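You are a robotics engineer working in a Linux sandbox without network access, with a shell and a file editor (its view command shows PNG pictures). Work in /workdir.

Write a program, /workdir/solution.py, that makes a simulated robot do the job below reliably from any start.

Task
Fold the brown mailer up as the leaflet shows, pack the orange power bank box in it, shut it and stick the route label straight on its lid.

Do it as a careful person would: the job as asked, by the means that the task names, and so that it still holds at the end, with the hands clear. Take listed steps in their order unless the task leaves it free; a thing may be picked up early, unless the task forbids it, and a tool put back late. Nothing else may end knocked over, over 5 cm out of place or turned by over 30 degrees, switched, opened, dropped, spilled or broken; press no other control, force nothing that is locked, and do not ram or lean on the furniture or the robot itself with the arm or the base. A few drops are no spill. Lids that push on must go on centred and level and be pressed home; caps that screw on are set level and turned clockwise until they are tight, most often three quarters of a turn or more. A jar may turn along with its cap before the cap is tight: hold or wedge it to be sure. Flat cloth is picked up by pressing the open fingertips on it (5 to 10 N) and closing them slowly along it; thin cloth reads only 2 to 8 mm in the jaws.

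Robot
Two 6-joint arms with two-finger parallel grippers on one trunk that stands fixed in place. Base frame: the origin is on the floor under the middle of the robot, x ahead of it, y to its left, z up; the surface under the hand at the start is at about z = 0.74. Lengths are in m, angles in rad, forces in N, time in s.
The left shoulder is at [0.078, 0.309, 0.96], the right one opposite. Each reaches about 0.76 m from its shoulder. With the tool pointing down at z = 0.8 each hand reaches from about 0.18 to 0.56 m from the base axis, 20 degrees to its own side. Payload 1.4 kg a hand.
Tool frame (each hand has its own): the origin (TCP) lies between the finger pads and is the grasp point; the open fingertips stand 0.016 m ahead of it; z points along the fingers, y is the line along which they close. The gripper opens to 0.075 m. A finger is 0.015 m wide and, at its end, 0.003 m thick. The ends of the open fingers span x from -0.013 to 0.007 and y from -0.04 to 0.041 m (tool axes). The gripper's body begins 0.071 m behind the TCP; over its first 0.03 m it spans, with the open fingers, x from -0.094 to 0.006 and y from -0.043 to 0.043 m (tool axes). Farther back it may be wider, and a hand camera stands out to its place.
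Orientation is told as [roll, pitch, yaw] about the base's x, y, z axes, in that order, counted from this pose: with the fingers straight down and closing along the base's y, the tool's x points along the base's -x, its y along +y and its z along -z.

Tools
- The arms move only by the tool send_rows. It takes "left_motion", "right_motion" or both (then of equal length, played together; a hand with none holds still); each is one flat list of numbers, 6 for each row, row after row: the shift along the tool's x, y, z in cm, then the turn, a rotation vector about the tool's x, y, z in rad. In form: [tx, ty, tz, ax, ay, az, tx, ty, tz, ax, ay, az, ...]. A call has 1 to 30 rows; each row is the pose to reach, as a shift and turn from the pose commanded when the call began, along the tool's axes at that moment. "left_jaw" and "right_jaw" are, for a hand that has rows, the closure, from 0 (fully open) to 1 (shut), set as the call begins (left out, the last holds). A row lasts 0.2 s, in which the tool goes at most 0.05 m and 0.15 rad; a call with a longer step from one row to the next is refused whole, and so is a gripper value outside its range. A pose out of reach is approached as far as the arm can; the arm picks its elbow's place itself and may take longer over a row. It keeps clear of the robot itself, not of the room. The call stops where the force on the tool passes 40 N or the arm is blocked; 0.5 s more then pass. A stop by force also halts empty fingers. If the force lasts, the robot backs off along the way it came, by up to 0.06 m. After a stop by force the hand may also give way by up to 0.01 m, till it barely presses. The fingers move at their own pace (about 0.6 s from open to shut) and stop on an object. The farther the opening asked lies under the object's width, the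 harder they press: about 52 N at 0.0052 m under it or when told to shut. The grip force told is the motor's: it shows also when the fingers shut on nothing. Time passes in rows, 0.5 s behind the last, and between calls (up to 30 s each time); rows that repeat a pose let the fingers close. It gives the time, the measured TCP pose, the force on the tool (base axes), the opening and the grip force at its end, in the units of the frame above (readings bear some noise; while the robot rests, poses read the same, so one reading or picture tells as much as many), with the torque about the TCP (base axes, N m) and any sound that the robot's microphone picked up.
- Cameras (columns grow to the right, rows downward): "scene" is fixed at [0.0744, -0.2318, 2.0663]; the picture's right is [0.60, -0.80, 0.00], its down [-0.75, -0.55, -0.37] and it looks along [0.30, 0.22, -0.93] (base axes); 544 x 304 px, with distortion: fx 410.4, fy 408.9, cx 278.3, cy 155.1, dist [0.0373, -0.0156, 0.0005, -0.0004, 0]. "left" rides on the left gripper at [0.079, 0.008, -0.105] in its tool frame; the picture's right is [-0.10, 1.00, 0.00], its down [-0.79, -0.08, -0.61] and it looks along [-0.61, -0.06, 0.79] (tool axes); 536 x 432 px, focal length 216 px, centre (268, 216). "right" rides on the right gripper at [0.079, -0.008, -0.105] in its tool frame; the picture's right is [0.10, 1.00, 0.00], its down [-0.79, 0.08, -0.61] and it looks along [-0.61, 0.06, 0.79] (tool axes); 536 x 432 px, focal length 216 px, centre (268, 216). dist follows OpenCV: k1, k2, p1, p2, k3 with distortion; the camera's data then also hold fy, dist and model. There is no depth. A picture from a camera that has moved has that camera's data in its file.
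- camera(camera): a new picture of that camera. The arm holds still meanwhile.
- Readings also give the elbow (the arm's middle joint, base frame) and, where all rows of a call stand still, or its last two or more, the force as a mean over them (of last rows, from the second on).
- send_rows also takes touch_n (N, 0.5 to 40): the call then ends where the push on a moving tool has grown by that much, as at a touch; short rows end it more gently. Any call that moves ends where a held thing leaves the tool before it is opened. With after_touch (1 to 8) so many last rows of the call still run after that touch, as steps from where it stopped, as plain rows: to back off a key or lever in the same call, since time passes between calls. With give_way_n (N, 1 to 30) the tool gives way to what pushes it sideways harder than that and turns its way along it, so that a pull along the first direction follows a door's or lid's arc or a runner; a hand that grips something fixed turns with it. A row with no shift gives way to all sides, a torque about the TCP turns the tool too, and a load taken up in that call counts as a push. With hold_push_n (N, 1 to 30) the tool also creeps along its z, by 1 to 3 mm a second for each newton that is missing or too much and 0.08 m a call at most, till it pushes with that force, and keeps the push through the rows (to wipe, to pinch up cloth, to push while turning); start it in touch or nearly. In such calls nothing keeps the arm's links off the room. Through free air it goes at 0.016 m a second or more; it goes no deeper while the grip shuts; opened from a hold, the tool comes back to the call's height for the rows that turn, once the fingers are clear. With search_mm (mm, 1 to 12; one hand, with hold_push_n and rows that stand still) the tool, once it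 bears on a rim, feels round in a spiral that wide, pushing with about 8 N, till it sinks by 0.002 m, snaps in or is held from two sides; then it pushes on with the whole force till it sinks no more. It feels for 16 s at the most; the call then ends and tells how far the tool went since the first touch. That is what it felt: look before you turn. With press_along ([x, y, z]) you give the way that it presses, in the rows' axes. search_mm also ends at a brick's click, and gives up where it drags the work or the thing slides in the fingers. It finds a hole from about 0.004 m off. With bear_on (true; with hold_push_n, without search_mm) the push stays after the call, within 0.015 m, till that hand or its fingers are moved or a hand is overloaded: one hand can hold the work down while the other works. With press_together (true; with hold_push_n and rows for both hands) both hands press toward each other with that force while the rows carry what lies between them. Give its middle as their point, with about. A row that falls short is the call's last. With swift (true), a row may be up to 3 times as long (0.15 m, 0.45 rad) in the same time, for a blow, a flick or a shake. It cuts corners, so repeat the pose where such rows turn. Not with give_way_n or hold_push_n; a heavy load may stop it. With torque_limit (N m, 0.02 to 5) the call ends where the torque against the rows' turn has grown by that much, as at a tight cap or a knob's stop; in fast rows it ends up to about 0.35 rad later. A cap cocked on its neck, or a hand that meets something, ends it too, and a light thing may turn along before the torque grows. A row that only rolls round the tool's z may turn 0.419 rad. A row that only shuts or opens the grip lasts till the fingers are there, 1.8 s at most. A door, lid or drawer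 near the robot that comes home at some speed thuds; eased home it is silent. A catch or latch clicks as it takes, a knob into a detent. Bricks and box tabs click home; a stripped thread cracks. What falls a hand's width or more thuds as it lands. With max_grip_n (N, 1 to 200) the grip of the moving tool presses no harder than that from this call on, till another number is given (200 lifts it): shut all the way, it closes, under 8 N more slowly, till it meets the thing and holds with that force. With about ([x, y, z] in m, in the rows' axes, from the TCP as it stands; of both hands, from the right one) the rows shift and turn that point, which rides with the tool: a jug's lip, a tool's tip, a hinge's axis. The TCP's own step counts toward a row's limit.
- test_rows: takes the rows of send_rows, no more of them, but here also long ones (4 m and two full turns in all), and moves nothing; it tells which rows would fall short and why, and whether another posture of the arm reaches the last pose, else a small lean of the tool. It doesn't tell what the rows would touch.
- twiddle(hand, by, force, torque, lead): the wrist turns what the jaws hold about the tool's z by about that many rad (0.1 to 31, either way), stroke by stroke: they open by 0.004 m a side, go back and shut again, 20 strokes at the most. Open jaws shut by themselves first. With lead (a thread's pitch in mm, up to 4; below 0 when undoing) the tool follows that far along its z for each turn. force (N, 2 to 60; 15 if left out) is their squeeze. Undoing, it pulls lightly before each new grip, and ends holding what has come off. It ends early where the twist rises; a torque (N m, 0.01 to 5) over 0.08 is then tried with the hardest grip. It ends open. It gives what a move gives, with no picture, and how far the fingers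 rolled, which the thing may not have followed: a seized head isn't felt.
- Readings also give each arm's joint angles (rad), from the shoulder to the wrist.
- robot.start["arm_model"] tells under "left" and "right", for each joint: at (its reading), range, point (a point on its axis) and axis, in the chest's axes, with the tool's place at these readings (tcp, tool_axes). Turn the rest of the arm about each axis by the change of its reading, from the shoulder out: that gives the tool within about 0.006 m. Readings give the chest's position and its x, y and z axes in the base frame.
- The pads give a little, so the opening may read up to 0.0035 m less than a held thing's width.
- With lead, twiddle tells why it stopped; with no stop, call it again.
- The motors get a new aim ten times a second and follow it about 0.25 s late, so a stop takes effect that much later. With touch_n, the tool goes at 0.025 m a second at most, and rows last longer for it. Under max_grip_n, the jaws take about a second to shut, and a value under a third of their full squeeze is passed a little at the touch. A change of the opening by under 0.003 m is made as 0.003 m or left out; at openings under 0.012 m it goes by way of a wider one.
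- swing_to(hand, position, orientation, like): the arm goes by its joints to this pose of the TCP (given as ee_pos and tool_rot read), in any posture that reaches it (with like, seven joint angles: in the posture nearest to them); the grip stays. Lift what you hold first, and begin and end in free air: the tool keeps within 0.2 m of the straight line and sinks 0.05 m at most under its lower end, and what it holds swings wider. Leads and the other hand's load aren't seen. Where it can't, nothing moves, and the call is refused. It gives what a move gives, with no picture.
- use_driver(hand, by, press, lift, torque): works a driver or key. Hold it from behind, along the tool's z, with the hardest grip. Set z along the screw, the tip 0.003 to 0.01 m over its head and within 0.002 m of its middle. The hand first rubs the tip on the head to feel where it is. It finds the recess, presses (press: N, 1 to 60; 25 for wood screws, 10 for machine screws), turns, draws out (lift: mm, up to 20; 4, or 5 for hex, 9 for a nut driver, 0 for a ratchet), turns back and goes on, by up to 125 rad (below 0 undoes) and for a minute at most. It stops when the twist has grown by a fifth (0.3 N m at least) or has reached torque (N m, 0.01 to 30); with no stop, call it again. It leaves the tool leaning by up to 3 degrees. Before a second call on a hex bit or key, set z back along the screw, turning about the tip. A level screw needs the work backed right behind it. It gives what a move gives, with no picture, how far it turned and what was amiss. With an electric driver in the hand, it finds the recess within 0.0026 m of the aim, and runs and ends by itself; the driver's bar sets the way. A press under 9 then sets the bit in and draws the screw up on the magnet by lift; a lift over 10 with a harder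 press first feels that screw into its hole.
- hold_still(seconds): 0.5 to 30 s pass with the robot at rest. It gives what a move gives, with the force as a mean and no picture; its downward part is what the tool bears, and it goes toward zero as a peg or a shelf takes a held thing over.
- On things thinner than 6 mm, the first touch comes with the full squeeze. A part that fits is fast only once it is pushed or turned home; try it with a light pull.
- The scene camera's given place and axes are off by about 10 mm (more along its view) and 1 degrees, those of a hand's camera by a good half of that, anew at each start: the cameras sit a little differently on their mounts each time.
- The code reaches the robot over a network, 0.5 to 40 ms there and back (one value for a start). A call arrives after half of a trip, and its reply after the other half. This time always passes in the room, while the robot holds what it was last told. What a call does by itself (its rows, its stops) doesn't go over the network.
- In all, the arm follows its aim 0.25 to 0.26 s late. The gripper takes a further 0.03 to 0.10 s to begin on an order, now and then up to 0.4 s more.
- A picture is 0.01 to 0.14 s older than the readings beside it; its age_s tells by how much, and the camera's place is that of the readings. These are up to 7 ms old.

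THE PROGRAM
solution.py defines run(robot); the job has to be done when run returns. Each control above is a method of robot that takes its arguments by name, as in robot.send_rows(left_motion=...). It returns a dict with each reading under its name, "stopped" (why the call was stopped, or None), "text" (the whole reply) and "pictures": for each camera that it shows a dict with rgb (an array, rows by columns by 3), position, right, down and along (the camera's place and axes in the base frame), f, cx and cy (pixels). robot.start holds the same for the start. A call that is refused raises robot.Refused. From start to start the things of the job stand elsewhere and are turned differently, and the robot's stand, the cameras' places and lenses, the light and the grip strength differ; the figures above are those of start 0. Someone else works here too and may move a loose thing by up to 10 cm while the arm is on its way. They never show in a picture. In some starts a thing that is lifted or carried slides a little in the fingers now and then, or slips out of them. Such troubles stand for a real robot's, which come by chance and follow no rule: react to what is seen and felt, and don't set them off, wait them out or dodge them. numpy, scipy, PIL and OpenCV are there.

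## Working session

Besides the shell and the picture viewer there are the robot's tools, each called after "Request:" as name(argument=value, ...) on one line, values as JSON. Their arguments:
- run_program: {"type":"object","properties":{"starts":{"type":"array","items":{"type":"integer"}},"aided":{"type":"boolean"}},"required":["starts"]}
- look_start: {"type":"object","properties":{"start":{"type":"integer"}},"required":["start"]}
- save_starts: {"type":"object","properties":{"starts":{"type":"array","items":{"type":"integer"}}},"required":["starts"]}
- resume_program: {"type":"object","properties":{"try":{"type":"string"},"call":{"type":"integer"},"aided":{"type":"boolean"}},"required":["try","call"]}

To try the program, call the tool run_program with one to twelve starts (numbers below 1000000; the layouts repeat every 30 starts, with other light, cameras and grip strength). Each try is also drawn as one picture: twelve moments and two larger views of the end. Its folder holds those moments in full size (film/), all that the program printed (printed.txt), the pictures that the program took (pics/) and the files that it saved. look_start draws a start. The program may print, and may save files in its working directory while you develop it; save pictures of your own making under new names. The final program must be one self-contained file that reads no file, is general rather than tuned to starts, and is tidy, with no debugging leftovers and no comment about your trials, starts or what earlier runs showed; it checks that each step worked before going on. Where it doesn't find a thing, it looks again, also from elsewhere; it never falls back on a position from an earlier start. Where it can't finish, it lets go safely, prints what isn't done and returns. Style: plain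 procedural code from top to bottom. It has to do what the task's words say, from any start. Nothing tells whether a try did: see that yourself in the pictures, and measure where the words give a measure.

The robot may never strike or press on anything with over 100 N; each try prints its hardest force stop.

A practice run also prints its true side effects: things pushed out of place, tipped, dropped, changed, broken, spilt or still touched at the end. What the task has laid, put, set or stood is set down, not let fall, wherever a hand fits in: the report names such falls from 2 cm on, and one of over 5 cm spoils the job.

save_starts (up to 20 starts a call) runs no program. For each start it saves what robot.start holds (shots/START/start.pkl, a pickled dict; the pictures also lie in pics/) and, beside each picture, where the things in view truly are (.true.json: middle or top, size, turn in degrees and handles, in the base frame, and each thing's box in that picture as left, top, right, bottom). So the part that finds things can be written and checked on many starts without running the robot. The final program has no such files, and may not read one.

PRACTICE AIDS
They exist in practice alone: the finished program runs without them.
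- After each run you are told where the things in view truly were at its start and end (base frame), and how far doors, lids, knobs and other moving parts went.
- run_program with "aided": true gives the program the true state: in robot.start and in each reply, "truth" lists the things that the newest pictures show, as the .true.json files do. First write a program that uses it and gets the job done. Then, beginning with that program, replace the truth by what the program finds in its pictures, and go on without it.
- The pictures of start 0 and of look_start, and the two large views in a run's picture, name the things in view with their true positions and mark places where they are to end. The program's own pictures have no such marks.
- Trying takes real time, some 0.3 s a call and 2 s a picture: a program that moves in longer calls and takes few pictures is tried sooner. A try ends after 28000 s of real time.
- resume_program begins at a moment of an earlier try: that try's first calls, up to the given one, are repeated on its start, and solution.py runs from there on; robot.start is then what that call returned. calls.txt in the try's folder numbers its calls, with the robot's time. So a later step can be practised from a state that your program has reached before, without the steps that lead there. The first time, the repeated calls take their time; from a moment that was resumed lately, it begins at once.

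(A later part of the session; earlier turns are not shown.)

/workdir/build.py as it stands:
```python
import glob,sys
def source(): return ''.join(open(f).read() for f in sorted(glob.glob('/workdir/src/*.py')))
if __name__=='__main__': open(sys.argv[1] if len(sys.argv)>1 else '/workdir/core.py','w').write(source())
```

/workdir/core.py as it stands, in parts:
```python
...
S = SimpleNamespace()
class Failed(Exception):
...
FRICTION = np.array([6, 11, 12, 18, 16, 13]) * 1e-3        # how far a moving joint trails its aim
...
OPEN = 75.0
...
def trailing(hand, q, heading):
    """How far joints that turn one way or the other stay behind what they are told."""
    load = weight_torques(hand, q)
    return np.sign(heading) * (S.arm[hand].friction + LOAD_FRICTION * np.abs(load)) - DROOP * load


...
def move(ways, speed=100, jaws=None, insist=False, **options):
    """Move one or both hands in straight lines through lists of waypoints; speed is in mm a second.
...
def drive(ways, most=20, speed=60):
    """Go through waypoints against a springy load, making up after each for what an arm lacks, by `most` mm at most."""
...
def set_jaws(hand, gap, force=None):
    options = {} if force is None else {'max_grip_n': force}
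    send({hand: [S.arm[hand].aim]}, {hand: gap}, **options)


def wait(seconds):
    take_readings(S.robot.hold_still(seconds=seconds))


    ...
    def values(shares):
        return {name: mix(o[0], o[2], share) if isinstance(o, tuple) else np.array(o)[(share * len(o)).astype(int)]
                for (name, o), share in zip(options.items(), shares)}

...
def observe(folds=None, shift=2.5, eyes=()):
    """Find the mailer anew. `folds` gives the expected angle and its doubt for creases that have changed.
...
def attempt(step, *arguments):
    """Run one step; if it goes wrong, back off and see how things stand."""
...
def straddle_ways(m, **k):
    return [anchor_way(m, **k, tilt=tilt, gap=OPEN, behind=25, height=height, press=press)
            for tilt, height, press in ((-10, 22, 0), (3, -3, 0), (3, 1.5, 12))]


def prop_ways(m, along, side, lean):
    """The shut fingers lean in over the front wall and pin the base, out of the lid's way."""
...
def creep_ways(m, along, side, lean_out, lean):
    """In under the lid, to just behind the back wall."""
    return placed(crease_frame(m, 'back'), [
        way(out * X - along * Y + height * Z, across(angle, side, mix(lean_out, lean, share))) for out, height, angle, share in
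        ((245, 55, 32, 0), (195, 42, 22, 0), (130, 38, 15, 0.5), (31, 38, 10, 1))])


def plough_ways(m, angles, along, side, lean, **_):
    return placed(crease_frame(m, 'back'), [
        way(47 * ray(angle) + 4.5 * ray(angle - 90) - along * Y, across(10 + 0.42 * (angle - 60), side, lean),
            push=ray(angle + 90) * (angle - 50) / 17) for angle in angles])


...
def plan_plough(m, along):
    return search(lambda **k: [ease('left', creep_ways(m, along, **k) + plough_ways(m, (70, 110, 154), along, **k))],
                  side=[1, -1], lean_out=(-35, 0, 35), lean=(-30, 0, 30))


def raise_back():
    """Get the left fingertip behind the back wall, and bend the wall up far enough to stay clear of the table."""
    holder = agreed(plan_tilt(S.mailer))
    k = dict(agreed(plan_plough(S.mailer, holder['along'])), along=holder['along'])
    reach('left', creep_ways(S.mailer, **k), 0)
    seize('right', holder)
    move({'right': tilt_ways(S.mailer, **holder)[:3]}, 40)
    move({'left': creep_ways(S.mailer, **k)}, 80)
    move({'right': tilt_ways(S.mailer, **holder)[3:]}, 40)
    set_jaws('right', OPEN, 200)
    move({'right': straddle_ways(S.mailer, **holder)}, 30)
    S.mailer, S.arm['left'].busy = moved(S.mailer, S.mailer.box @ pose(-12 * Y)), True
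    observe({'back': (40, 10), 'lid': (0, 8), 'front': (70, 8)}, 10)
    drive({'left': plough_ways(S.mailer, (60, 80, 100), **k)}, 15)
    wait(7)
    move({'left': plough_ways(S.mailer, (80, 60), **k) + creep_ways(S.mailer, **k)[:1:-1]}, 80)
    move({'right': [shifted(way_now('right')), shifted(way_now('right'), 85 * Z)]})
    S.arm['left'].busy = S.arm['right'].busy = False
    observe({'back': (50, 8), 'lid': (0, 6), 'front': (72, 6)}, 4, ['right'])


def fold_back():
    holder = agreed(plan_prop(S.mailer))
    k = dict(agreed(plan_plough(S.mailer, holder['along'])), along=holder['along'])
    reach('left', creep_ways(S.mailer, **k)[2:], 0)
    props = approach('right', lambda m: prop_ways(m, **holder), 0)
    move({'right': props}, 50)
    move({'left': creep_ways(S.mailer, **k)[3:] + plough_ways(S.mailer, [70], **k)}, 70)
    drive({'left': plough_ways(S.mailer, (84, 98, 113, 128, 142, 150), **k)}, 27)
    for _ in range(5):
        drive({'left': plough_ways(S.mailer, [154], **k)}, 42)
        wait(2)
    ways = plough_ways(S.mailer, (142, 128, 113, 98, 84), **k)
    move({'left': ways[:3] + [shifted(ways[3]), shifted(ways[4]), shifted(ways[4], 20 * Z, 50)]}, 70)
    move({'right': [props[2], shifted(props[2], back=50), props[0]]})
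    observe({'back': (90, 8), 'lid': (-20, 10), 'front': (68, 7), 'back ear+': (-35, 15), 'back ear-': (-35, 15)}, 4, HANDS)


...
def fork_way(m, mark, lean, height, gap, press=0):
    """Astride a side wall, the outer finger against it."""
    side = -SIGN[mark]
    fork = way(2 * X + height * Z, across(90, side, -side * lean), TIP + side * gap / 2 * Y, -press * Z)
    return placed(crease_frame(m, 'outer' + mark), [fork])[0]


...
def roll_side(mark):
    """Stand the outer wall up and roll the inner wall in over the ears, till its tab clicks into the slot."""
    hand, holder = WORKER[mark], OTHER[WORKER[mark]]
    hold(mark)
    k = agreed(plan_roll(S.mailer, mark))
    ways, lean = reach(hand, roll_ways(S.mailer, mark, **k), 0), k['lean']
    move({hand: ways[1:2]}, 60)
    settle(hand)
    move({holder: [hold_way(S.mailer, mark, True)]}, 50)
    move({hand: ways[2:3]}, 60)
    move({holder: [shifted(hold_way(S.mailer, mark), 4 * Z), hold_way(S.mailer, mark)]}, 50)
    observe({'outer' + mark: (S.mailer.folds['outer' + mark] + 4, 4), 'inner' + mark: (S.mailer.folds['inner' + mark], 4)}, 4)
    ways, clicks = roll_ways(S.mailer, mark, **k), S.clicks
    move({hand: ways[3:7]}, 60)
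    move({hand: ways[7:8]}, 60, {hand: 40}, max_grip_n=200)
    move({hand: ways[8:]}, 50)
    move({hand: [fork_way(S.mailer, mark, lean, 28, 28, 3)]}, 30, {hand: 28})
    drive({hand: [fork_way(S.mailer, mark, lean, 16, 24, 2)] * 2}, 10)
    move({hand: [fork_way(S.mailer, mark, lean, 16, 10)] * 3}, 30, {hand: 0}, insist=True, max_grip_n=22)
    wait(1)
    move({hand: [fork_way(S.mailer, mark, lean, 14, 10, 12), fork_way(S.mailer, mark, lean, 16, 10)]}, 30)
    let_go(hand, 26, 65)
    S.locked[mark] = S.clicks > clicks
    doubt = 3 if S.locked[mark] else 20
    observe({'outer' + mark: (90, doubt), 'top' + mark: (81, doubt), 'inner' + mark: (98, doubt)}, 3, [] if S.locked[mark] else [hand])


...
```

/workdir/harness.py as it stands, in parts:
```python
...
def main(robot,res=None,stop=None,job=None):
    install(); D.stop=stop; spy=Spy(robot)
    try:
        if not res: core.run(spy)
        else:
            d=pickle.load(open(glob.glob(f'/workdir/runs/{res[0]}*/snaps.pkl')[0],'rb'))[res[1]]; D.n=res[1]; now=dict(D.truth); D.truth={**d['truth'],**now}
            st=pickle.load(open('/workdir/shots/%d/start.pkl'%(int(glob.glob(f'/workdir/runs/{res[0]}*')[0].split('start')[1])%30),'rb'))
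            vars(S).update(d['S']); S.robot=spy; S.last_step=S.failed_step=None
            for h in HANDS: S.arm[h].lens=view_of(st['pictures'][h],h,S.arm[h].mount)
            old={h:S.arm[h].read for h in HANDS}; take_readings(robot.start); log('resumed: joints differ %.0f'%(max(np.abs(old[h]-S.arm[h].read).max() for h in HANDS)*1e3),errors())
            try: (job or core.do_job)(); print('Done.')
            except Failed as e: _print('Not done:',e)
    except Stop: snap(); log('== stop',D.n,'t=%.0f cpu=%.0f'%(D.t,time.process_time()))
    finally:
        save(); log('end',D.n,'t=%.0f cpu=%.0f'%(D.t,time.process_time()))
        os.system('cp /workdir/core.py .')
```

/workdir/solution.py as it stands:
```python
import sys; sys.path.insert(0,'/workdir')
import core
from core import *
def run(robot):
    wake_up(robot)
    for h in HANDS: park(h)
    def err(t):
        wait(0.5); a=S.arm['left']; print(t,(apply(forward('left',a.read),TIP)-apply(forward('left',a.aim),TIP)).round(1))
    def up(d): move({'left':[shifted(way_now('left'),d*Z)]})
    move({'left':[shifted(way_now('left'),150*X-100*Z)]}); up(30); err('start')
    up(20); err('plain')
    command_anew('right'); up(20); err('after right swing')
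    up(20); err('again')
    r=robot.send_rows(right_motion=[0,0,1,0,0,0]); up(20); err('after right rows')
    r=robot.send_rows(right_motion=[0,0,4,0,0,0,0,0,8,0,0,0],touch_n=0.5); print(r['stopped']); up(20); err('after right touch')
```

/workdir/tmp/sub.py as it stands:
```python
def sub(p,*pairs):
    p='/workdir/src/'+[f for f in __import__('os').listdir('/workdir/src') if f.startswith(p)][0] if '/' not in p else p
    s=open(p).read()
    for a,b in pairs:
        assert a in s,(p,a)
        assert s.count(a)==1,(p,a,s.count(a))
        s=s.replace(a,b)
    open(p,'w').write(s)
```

```bash
cd /workdir; ls runs | grep '^06[3-6]'; grep -n -i 'to[+-]\|top\|click' runs/066_start22/printed.txt | tail -30 | cut -c1-220; echo; grep -n -i 'to[+-]\|top\|click' runs/065_start22/printed.txt | tail -30 | cut -c1-220
```

```text
063_start22
064_start22
065_start22
066_start22
2:    252 heard: click
3:253 top [-85 -13  64] fr=90 ba=89 li=-25? be+=-42 fe-=90 be-=89 ou-=90 to-=80 in-=99 | box [0 0 0] 0 
4:254 off  fr=90 ba=89 li=-25 be+=-42? fe-=90 be-=89 ou-=90 to-=80 in-=99 | box [0 0 0] 0 
5:261 wall 8.8 33N [-86  -3  20] fr=90 ba=89 li=-25? be+=-42 fe-=90 be-=90 ou-=90 to-=80 in-=100 | box [-1  0  0] 0 
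6:265 carried [-89 -10  21] fr=90 ba=89 li=-25 be+=-42 fe-=90 be-=90 ou-=90 to-=80 in-=100 | box [-3 -6  2] 1 1
8:274 over [ 58 -34  17] fr=90 ba=89 li=-25? fe+=152 be+=-42 fe-=90 be-=90? ou-=90 to-=80 in-=100 | box [-1 -1  0] -1 
9:276 off  fr=90 ba=89 li=-25? fe+=87 be+=-42 fe-=90 be-=90? ou-=90 to-=80 in-=100 | box [-1 -1  0] -1 
11:283 over [58 37 25] fr=90 ba=89 li=-25 fe+=87 be+=163 fe-=90 be-=90? ou-=90 to-=80 in-=100 | box [-1  0  0] 0 
12:285 off  fr=90 ba=89 li=-25? fe+=82 be+=96 fe-=90 be-=90? ou-=90 to-=80 in-=100 | box [-1  0  0] -1 
14:293 lifted  fr=90 ba=89 li=-25 fe+=82 be+=96? fe-=90 be-=90? ou-=90 to-=80 in-=100 | box [-3 -1 14] 0 8
15:295 down [191   3   2] fr=90 ba=89 li=-25? fe+=82 be+=96 ou+=9 to+=5 in+=4 fe-=90 be-=90? ou-=90 to-=80 in-=100 | box [ 1 -4  0] -1 
16:297 up [125  -6  85] fr=90 ba=89? li=-25? fe+=87 be+=96 ou+=65 to+=6 in+=5 fe-=90 be-=90 ou-=90 to-=80 in-=100 | box [-1  0  0] 0 
17:298 open [107  -5  58] fr=90 ba=89? li=-25? fe+=89 be+=96 ou+=87 to+=4 in+=3 fe-=90 be-=90 ou-=90 to-=80 in-=100 | box [-1  0  0] 0 
18:299 r1 [70  4 65] fr=90 ba=89? li=-25? fe+=92 be+=96 ou+=90 to+=68 in+=10 fe-=90 be-=90 ou-=90 to-=80 in-=100 | box [-4  0  0] 0 
19:300 r2 [66  5 46] fr=90 ba=89 li=-25? fe+=92 be+=95 ou+=90 to+=99 in+=21 fe-=90 be-=90 ou-=90 to-=80 in-=100 | box [-4  0  0] 0 
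20:301 r3 [73 -1 25] fr=90 ba=89 li=-25? fe+=91 be+=93 ou+=90 to+=99 in+=58 fe-=90 be-=90 ou-=90 to-=80 in-=100 | box [-4  0  0] 0 
21:303 r4 26.5 1N [73  0 20] fr=90 ba=89 li=-25? fe+=90 be+=92 ou+=90 to+=99 in+=60 fe-=90 be-=90 ou-=90 to-=80 in-=100 | box [-4  0  0] 0 
22:305 sq 8.8 18N [82  0 18] fr=90 ba=89 li=-25? fe+=90 be+=90 ou+=90 to+=71 in+=109 fe-=90 be-=90 ou-=90 to-=80 in-=100 | box [-4  1  0] 0 
23:    306 heard: click
24:306 down 9.2 20N [84  3 21] fr=90 ba=89 li=-25? fe+=90 be+=90 ou+=90 to+=81 in+=100 fe-=90 be-=90 ou-=90 to-=80 in-=100 | box [-4  1  0] 0 
25:309 off  fr=90 ba=89 li=-25? fe+=89 be+=89 ou+=90 to+=81 in+=98 fe-=90 be-=90 ou-=90 to-=80 in-=100 | box [-4  1  0] 0 
27:316 top [86 -9 66] fr=90 ba=89 li=-25? fe+=89 be+=89 ou+=90 to+=81 in+=98 fe-=90 be-=90? ou-=90 to-=80 in-=100 | box [0 0 0] 0 
28:317 off  fr=90 ba=89 li=-25? fe+=89 be+=90 ou+=90 to+=81 in+=98 fe-=90 be-=90? ou-=90 to-=80 in-=100 | box [0 0 0] 0 

9:227 down [-194   -3    1] fr=90 ba=89 li=-24? be+=-42 fe-=92 be-=86 ou-=4 to-=2 in-=2 | box [12  0  0] 0 
10:229 up [-123   -8   87] fr=90 ba=89 li=-24? be+=-42 fe-=92 be-=87 ou-=66 to-=7 in-=6 | box [0 0 0] -1 
11:230 open [-104  -10   61] fr=90 ba=89 li=-24? be+=-42 fe-=92 be-=89 ou-=89 to-=4 in-=3 | box [0 0 0] -1 
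12:231 r1 [-72   1  61] fr=90 ba=89 li=-25 be+=-42? fe-=92 be-=90 ou-=90 to-=73 in-=10 | box [0 0 0] -1 
13:232 r2 [-69   3  43] fr=90 ba=89 li=-25 be+=-42? fe-=92 be-=90 ou-=90 to-=100 in-=23 | box [0 0 0] -1 
15:233 r3 [-79   0  28] fr=90 ba=89 li=-25? be+=-42 fe-=90 be-=90 ou-=90 to-=98 in-=60 | box [0 0 0] -1 
16:234 r4 24.1 24N [-78   2  29] fr=90 ba=89 li=-25? be+=-42 fe-=95 be-=95 ou-=91 to-=93 in-=68 | box [1 1 0] -1 
17:236 r5 25.4 11N [-78   3  28] fr=90 ba=89 li=-25? be+=-42 fe-=95 be-=95 ou-=91 to-=93 in-=68 | box [1 1 0] -1 
19:237 e92 20.9 5N [-81   3  28] fr=90 ba=89 li=-25? be+=-42 fe-=89 be-=89 ou-=89 to-=91 in-=72 | box [1 1 0] -1 
20:238 e84 18.7 7N [-81   2  29] fr=90 ba=89 li=-25? be+=-42 fe-=89 be-=89 ou-=89 to-=89 in-=75 | box [0 1 0] -1 
21:239 e90 19.3 10N [-78   1  28] fr=90 ba=89 li=-25? be+=-42 fe-=89 be-=89 ou-=89 to-=89 in-=76 | box [0 1 0] -1 
22:240 e96 21.2 11N [-79   3  27] fr=90 ba=89 li=-25? be+=-42 fe-=90 be-=90 ou-=90 to-=84 in-=80 | box [0 1 0] -1 
23:241 e92 21.4 9N [-78   5  15] fr=90 ba=89 li=-25? be+=-42 fe-=90 be-=89 ou-=90 to-=82 in-=84 | box [0 1 0] -1 
24:243 sq 9.2 17N [-85   1   7] fr=90 ba=89 li=-25? be+=-42 fe-=90 be-=90 ou-=90 to-=74 in-=106 | box [0 1 0] -1 
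25:247 off  fr=90 ba=88 li=-25? be+=-42 fe-=90 be-=90 ou-=90 to-=77 in-=102 | box [-2  0  0] 0 
```

```bash
cd /workdir; grep -n -A42 'def roll_side\|def roll(' ops.py old/ops*.py 2>/dev/null | cut -c1-220 | head -90
```

```text
(no output)
```

```bash
cd /workdir; ls old runs/066_start22 | head -40; grep -rn -A32 'def roll' old/ops*.py ops.py 2>/dev/null| cut -c1-230 | head -70; sed -n 296,312p runs/066_start22/calls.txt; cat runs/066_start22/solution.py | cut -c1-220
```

```text
old:
core.py
dry.py
e_calibrate.py
harness.py
ops.py
src_ctx7

runs/066_start22:
calls.txt
film
film.png
log.txt
pics
pics.pkl
printed.txt
snaps.pkl
solution.py
texts.txt
old/ops.py:118:def roll_ways(m,lean=35):
old/ops.py-119-    s=SIGN[m]; F=crease_frame('outer'+m); side=-s; l=s*lean; W=lambda p,e,share,gap=0,push=(0,0,0):way(p,across(e,side,l*share),[0,side*(gap/2+1.3)*(gap>0),16],push)
old/ops.py-120-    def under(a,b):
old/ops.py-121-        p=59*ray(a)+6.8*ray(a+b/2)+33*ray(a+b); return p+4*ray(a+b-90)
old/ops.py-122-    L=lambda a,r:r*ray(a)+3*ray(a-90)
old/ops.py-123-    return [placed(F,w) for w in ([W([150,0,35],40,0),W([140,0,4],40,0)],[W([102,0,2],40,0)],
old/ops.py-124-        [W(under(a,b),36,t,0,ray(a+b+90)*a/60) for a,b,t in ((15,5,0),(30,15,.1),(45,25,.3),(58,38,.5))],
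old/ops.py-125-        [W(L(a,r),e,t,40,p) for a,r,e,t,p in ((62,52,35,.6,(-1,0,0)),(80,48,48,.8,(-1,0,0)),(88,47,65,1,(-1,0,-1)),(89,42,90,1,(0,0,-3)))],
old/ops.py-126-        [W(L(90,30),90,1,28,(-1,0,-3))],[W(L(90,20),90,1,16,(0,0,-2))],[W(L(90,18),90,1,9,(0,0,-1))])]
old/ops.py-127-def nudge_ways(m,e,lean,roll):
old/ops.py-128-    s=SIGN[m]; F=crease_frame('back'); R=S.box[:3,:3]@pointing(-s*X*cos(e)-Z*sin(e)-Y*np.tan(np.radians(lean)),-Y)@turn(Z,roll); a=S.folds['back']
old/ops.py-129-    return [way(apply(F,-s*v*Y+44*ray(a)+b*ray(a-90)),R,push=S.box[:3,1]*-P) for v,a,b,P in ((125,a,22,0),(68,a,18,0),(68,92,5,3))]
old/ops.py-130-def nudge(h,m):
old/ops.py-131-    o=OTHER[h]; after={**S.folds,'back':92}
old/ops.py-132-    k=search(lambda **k:min(ease(h,nudge_ways(m,**k)[:2],0,panel_blocks(S.folds,S.box)),ease(h,nudge_ways(m,**k)[2:],0,panel_blocks(after,S.box))),600,e=(8,20,50),lean=(-5,10,35),roll=(-110,0,110))
old/ops.py-133-    P=nudge_ways(m,**k); travel(h,Q(h,P[0]),0); move({h:P[1:]},50); show('nudged',h); wait(2); move({h:P[1::-1]},50); show('off'); sync()
old/ops.py:134:def roll_up(h,o,m):
old/ops.py-135-    P=roll_ways(m); k=holder(m); travel(h,Q(h,P[0][0]),0); move({h:P[0][1:]},60); settle(h)
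old/ops.py-136-    move({o:[held('front',36,**k,a=76,box=pose(32*Z)@S.box)]},50); show('lifted')
old/ops.py-137-    move({h:P[1]},60); move({o:[held('front',36,**k,a=90,box=pose(4*Z)@S.box),held('front',36,**k,a=90,P=4)]},50); show('down',h); look(h); sync(); P=roll_ways(m)
old/ops.py-138-    move({h:P[2]},60); show('up',h)
old/ops.py-139-    move({h:P[3][:1]},60,{h:40},max_grip_n=200); show('open',h); move({h:P[3][1:3]},50); show('r1',h); move({h:P[3][3:]},50); show('r2',h)
old/ops.py-140-def fork_way(m,r,gap,e=90,push=(0,0,0),lean=35):
old/ops.py-141-    s=SIGN[m]; return placed(crease_frame('outer'+m),[way([2,0,57],across(e,-s,s*lean),[0,-s*gap/2,16-(57-r)/cos(lean)],push)])[0] if 0 else placed(crease_frame('outer'+m),[way(np.array([2,0,57])-(57-r)*ray(e),acros
old/ops.py-142-def G(h): return ' %.1f %.0fN'%(S.arm[h].gap,S.arm[h].squeeze)
old/ops.py:143:def roll_in(h,o,m):
old/ops.py-144-    move({h:[fork_way(m,32,28,94,(0,0,-3))]},30,{h:28}); show('r3',h); move({h:[fork_way(m,22,18,100,(0,0,-2))]},30,{h:20}); show('r4'+G(h),h)
old/ops.py-145-    set_jaws(h,0,8); wait(1); show('r5'+G(h),h); snap()
old/ops.py-146-def rock(h,m):
old/ops.py-147-    for r,g,e,P in ((24,14,92,0),(25,11,84,0),(22,10,90,3),(18,10,96,8),(14,10,92,12)): move({h:[fork_way(m,r,g,e,(0,0,-P))]},30); show('e%d'%e+G(h),h)
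old/ops.py-148-    set_jaws(h,0,20); wait(1); show('sq'+G(h),h); look(h); move({h:[fork_way(m,20,10)]},30)
old/ops.py-149-    let_go(h,26,60); show('off'); sync()
old/ops.py-150-def plough_ways(v,side,lean0,lean1,top=134):
old/ops.py-151-    F=crease_frame('back',folds={**S.folds,'back':0}); V=Y*v
old/ops.py-152-    w=[way(V+[x,0,z],across(e,side,l)) for x,z,e,l in ((235,70,32,lean0),(195,55,22,lean0),(130,42,15,(lean0+lean1)/2),(31,38,10,lean1))]
old/ops.py-153-    w+=[way(V+47*ray(a)+4.5*ray(a-90),across(10+(a-60)*.42,side,lean1),push=ray(a+90)*(a-50)/17) for a in np.linspace(70,top,6)]
old/ops.py-154-    return placed(F,w)
old/ops.py-155-def back_off(h):
old/ops.py-156-    T=forward(h,S.arm[h].q); move({h:[way(apply(T,TIP)-25*T[:3,2]+45*Z,T[:3,:3])]},80,{h:min(75,S.arm[h].gap+25)},max_grip_n=200)
old/ops.py-157-def retry(h,f,*a,**k):
old/ops.py-158-    for i in range(3):
old/ops.py-159-        try: return f(h,*a,**k)
old/ops.py-160-        except Failed as e: print('RETRY',S.robot.n,f.__name__,str(e)[:80]); back_off(h); wait(1); sync()
old/ops.py-161-    raise Failed('gave up')
old/ops.py-162-
old/ops.py-163-def top_ways(m,e,lean,side):
old/ops.py-164-    s=SIGN[m]; R=pointing(-s*X*cos(e)-Z*sin(e)+Y*np.tan(np.radians(lean)),side*s*X)
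old/ops.py-165-    return placed(S.box,[way([s*84.5,-8,z],R,push=(0,0,-P)) for z,P in ((90,0),(61,0),(62,12))])
old/ops.py-166-def press_top(h,m):
old/ops.py-167-    o=OTHER[h]; k=search(lambda **k:ease(h,top_ways(m,**k),30,panel_blocks(S.folds,S.box),arm_balls(o,S.arm[o].q,3)),e=(70,90,100),lean=(-5,0,15),side=[1,-1])
old/ops.py-168-    P=top_ways(m,**k); travel(h,Q(h,P[0]),30); settle(h); move({h:P[1:]},40); wait(1); show('top',h); move({h:P[1::-1]}); show('off')
old/ops.py-169-def wall_way(m,box,r=24,lean=35,P=0,gap=9):
old/ops.py-170-    s=SIGN[m]; return placed(box,[way([s*84.8,0,r],pointing(Y*sin(lean)-Z*cos(lean),-Y),push=(0,0,-P))])[0]
old/ops.py-171-def grip_wall(h,m):
old/ops.py-172-    travel(h,Q(h,wall_way(m,S.box,80)),36); settle(h); move({h:[wall_way(m,S.box)]},60); set_jaws(h,0,25); wait(.5); show('wall'+G(h),h)
old/ops.py-173-def carry_wall(h,m,goal):
old/ops.py-174-    move({h:[wall_way(m,pose(5*Z)@between(S.box,goal,t)) for t in np.linspace(0,1,4)]+[wall_way(m,goal,P=4)]},80); S.box=goal; show('carried',h)
old/ops.py-175-def tilted(m,a):
--
old/ops.py:177:def roll_up2(h,o,m):
old/ops.py-178-    P=roll_ways(m); n={'+':'-','-':'+'}[m]; travel(h,Q(h,P[0][0]),0); move({h:P[0][1:]},60); settle(h)
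old/ops.py-179-    move({o:[wall_way(n,tilted(n,9),P=1)]},50); show('lifted')
old/ops.py-180-    move({h:P[1]},60); move({o:[wall_way(n,S.box,P=4)]},50); show('down',h); look(h); sync(); P=roll_ways(m)
old/ops.py-181-    move({h:P[2]},60); show('up',h)
old/ops.py-182-    move({h:P[3][:1]},60,{h:40},max_grip_n=200); show('open',h); move({h:P[3][1:3]},50); show('r1',h); move({h:P[3][3:]},50); show('r2',h)
old/ops.py:183:def roll_in2(h,m):
old/ops.py-184-    move({h:[fork_way(m,28,28,90,(0,0,-3))]},30,{h:28}); show('r3',h); x=drive(h,[fork_way(m,16,24,90,(0,0,-2))]*2,10); show('r4'+G(h),h)
old/ops.py-185-    move({h:[fork_way(m,16,10)]*3},30,{h:0},x,max_grip_n=22); wait(1); show('sq'+G(h),h)
old/ops.py-186-    move({h:[fork_way(m,14,10,90,(0,0,-12))]},30); show('down'+G(h),h); move({h:[fork_way(m,16,10)]},30); let_go(h,26,65); show('off'); sync()
old/ops.py-187-def aim_camera(h,point,distance,direction):
296 588.7 s camera
297 591.6 s send_rows
298 592.8 s send_rows
299 595.1 s send_rows
300 596.9 s send_rows
301 598.5 s send_rows
302 599.5 s send_rows
303 600.2 s send_rows
304 601.8 s send_rows
305 603.3 s hold_still
306 604.4 s send_rows
307 605.8 s send_rows
308 606.7 s send_rows
309 608.4 s send_rows
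310 608.5 s camera
311 613.5 s send_rows
312 614.2 s send_rows
import sys; sys.path.insert(0,'/workdir')
from ops import *
@guarded
def run(robot):
    begin(robot,('065_start22',247)); h='left'; o='right'; dry=getattr(S,'dry',0)
    press_top(h,'-'); sync(); grip_wall(h,'-'); let_go(o,30,55); park(o)
    carry_wall(h,'-',on_table(405,95,-98)); sync(); look('scene'); look(h)
    for w in ('front','back'):
        fold_ear(o,w,'+')
        if dry: S.folds[w+' ear+']=90
    snap(); look(o); look(h); look('scene')
    roll_up2(o,h,'+'); roll_in2(o,'+')
    if dry: S.folds.update({n+'+':90 for n in ('outer','top','inner')})
    look(o); press_top(o,'+'); let_go(h,30,65); sync(); park(h); snap(); look('scene')
    L=np.array(S.robot.truth['route label']['centre'])*1e3
    for d in ([.5,0,-1],[1,0,-.55]): aim_camera(o,L-[30,0,0],190,d)
    park(o); snap()
```

```bash
cd /workdir
PYTHONPATH=tmp python - <<'E'
from sub import sub
sub('/workdir/harness.py',("            old={h:S.arm[h].read","            for a in S.arm.values():\n                if res[0]<'077': a.friction=FRICTION\n            old={h:S.arm[h].read"))
sub('j_',("""    move({hand: [fork_way(S.mailer, mark, lean, 28, 28, 3)]}, 30, {hand: 28})
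    drive({hand: [fork_way(S.mailer, mark, lean, 16, 24, 2)] * 2}, 10)
    move({hand: [fork_way(S.mailer, mark, lean, 16, 10)] * 3}, 30, {hand: 0}, insist=True, max_grip_n=22)
    wait(1)
    move({hand: [fork_way(S.mailer, mark, lean, 14, 10, 12), fork_way(S.mailer, mark, lean, 16, 10)]}, 30)
""","""    move({hand: [fork_way(S.mailer, mark, lean, 28, 30, 3)]}, 30, {hand: 32})
    drive({hand: [fork_way(S.mailer, mark, lean, 18, 30, 2)] * 2}, 10)
    wait(6)
    move({hand: [fork_way(S.mailer, mark, lean, 18, 10)] * 3}, 30, {hand: 0}, insist=True, max_grip_n=22)
    wait(1)
    for force, press, height in ((6, 6, 14), (6, 12, 8), (12, 17, 8)):
        set_jaws(hand, 0, force)
        move({hand: [fork_way(S.mailer, mark, lean, height, 10, press)]}, 20)
        wait(0.5)
    move({hand: [fork_way(S.mailer, mark, lean, 10, 10)]}, 30)
"""))
sub('i_',("""((245, 55, 32, 0), (195, 42, 22, 0), (130, 38, 15, 0.5), (31, 38, 10, 1))""","""((245, 55, 32, 0), (195, 42, 22, 0), (130, 38, 15, 0.5), (35, 38, 10, 1))"""),
("gap=OPEN, behind=25, height=height","gap=OPEN, behind=42, height=height"),("(3, 1.5, 12))]\n\n\ndef prop","(3, 1.5, 16))]\n\n\ndef prop"),
("(60, 80, 100), **k)}, 15)","(60, 80, 95, 106), **k)}, 15)"),
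("(84, 98, 113, 128, 142, 150), **k)}, 27)","(84, 98, 113, 128, 142, 154), **k)}, 27)"),("plough_ways(S.mailer, [154], **k)","plough_ways(S.mailer, [163], **k)"),("(70, 110, 154)","(70, 110, 160)"))
E
python build.py
cat > solution.py <<'E'
import sys; sys.path.insert(0,'/workdir')
import harness, core
def run(robot):
    harness.main(robot,res=('076_start1',314),job=lambda: core.attempt(core.roll_side,'-'))
E
```

```text
(no output)
```

Request:
resume_program(try="076_start1", call=314, aided=true)

```text
start 1: the program crashed; ended at 551 s after 0 calls; force stops 0; side effects: post box front is still touched; picture: runs/079_start1/film.png
truly, at the start (base frame, m): brown mailer middle [0.452, 0.021, 0.741], turned 172.0 degrees; orange power bank box middle [0.334, 0.255, 0.755], turned 118.0 degrees; brown mailer inside top [0.452, 0.017, 0.743], turned 172.0 degrees; route label middle [0.536, -0.284, 0.815], turned -67.0 degrees; brown mailer tuck flap middle [0.421, -0.213, 0.741], turned to -0.0 degrees (shut 90.0, open 0.0); brown mailer right lid wing middle [0.333, -0.125, 0.741], turned to 0.0 degrees (shut 90.0, open 0.0); label feeder middle [0.579, -0.266, 0.777], turned -67.0 degrees; brown mailer lid middle [0.431, -0.138, 0.741], turned to -0.0 degrees (shut 90.0, open 0.0)
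truly, at the end (base frame, m): brown mailer middle [0.406, 0.023, 0.741], turned -83.0 degrees; orange power bank box middle [0.466, 0.553, 0.755], turned 118.0 degrees; brown mailer inside top [0.41, 0.024, 0.743], turned -83.0 degrees; route label middle [0.536, -0.284, 0.815], turned -67.0 degrees; brown mailer right front ear middle [0.368, -0.09, 0.77], turned to -1.1 degrees (shut 90.0, open 0.0); brown mailer front wall middle [0.355, 0.017, 0.771], turned to 90.8 degrees (shut 90.0, open 0.0); brown mailer left lid wing middle [0.463, 0.13, 0.848], turned to 0.8 degrees (shut 90.0, open 0.0); brown mailer left back ear middle [0.425, 0.112, 0.77], turned to 87.5 degrees (shut 90.0, open 0.0); brown mailer right outer wall middle [0.42, -0.094, 0.742], turned to 0.3 degrees (shut 90.0, open 0.0); brown mailer left wall top middle [0.388, 0.173, 0.742], turned to -0.0 degrees (shut 90.0, open 0.0); brown mailer left outer wall middle [0.392, 0.14, 0.742], turned to 0.4 degrees (shut 90.0, open 0.0); brown mailer left inner wall middle [0.384, 0.205, 0.742], turned to -0.0 degrees (shut 90.0, open 0.0); brown mailer back wall middle [0.458, 0.03, 0.771], turned to 88.2 degrees (shut 90.0, open 0.0); brown mailer right back ear middle [0.48, -0.074, 0.769], turned to -24.6 degrees (shut 90.0, open 0.0); brown mailer left front ear middle [0.367, 0.104, 0.769], turned to 91.4 degrees (shut 90.0, open 0.0); brown mailer right lid wing middle [0.488, -0.066, 0.848], turned to 0.3 degrees (shut 90.0, open 0.0)
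truly, parts that move: brown mailer tuck flap turns from 90 (shut) to 0 (open) degrees: -0 at the start, -4.7 to -0 on the way, -1.4 at the end; brown mailer right lid wing turns from 90 (shut) to 0 (open) degrees: 0 at the start, 0 to 0.3 on the way, 0.3 at the end; brown mailer lid turns from 90 (shut) to 0 (open) degrees: -0 at the start, -36.8 to 4.7 on the way, -17.6 at the end; brown mailer right front ear turns from 90 (shut) to 0 (open) degrees: -0 at the start, -7.2 to -0 on the way, -1.1 at the end; brown mailer front wall turns from 90 (shut) to 0 (open) degrees: 0 at the start, 0 to 140 on the way, 90.8 at the end; brown mailer right outer wall turns from 90 (shut) to 0 (open) degrees: -0 at the start, -0 to 0.5 on the way, 0.3 at the end; brown mailer right wall top turns from 90 (shut) to 0 (open) degrees: -0 at the start, -0 to -0 on the way, 0 at the end; brown mailer right inner wall turns from 90 (shut) to 0 (open) degrees: -0 at the start, -0 to -0 on the way, -0 at the end
Traceback (most recent call last):
  File "solution.py", line 4, in run
    harness.main(robot,res=('076_start1',314),job=lambda: core.attempt(core.roll_side,'-'))
    ~~~~~~~~~~~~^^^^^^^^^^^^^^^^^^^^^^^^^^^^^^^^^^^^^^^^^^^^^^^^^^^^^^^^^^^^^^^^^^^^^^^^^^^
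  File "/workdir/harness.py", line 106, in main
    d=pickle.load(open(glob.glob(f'/workdir/runs/{res[0]}*/snaps.pkl')[0],'rb'))[res[1]]; D.n=res[1]; now=dict(D.truth); D.truth={**d['truth'],**now}
      ~~~~~~~~~~~~~~~~~~~~~~~~~~~~~~~~~~~~~~~~~~~~~~~~~~~~~~~~~~~~~~~~~~~~~~~~~~^^^^^^^^
KeyError: 314
```

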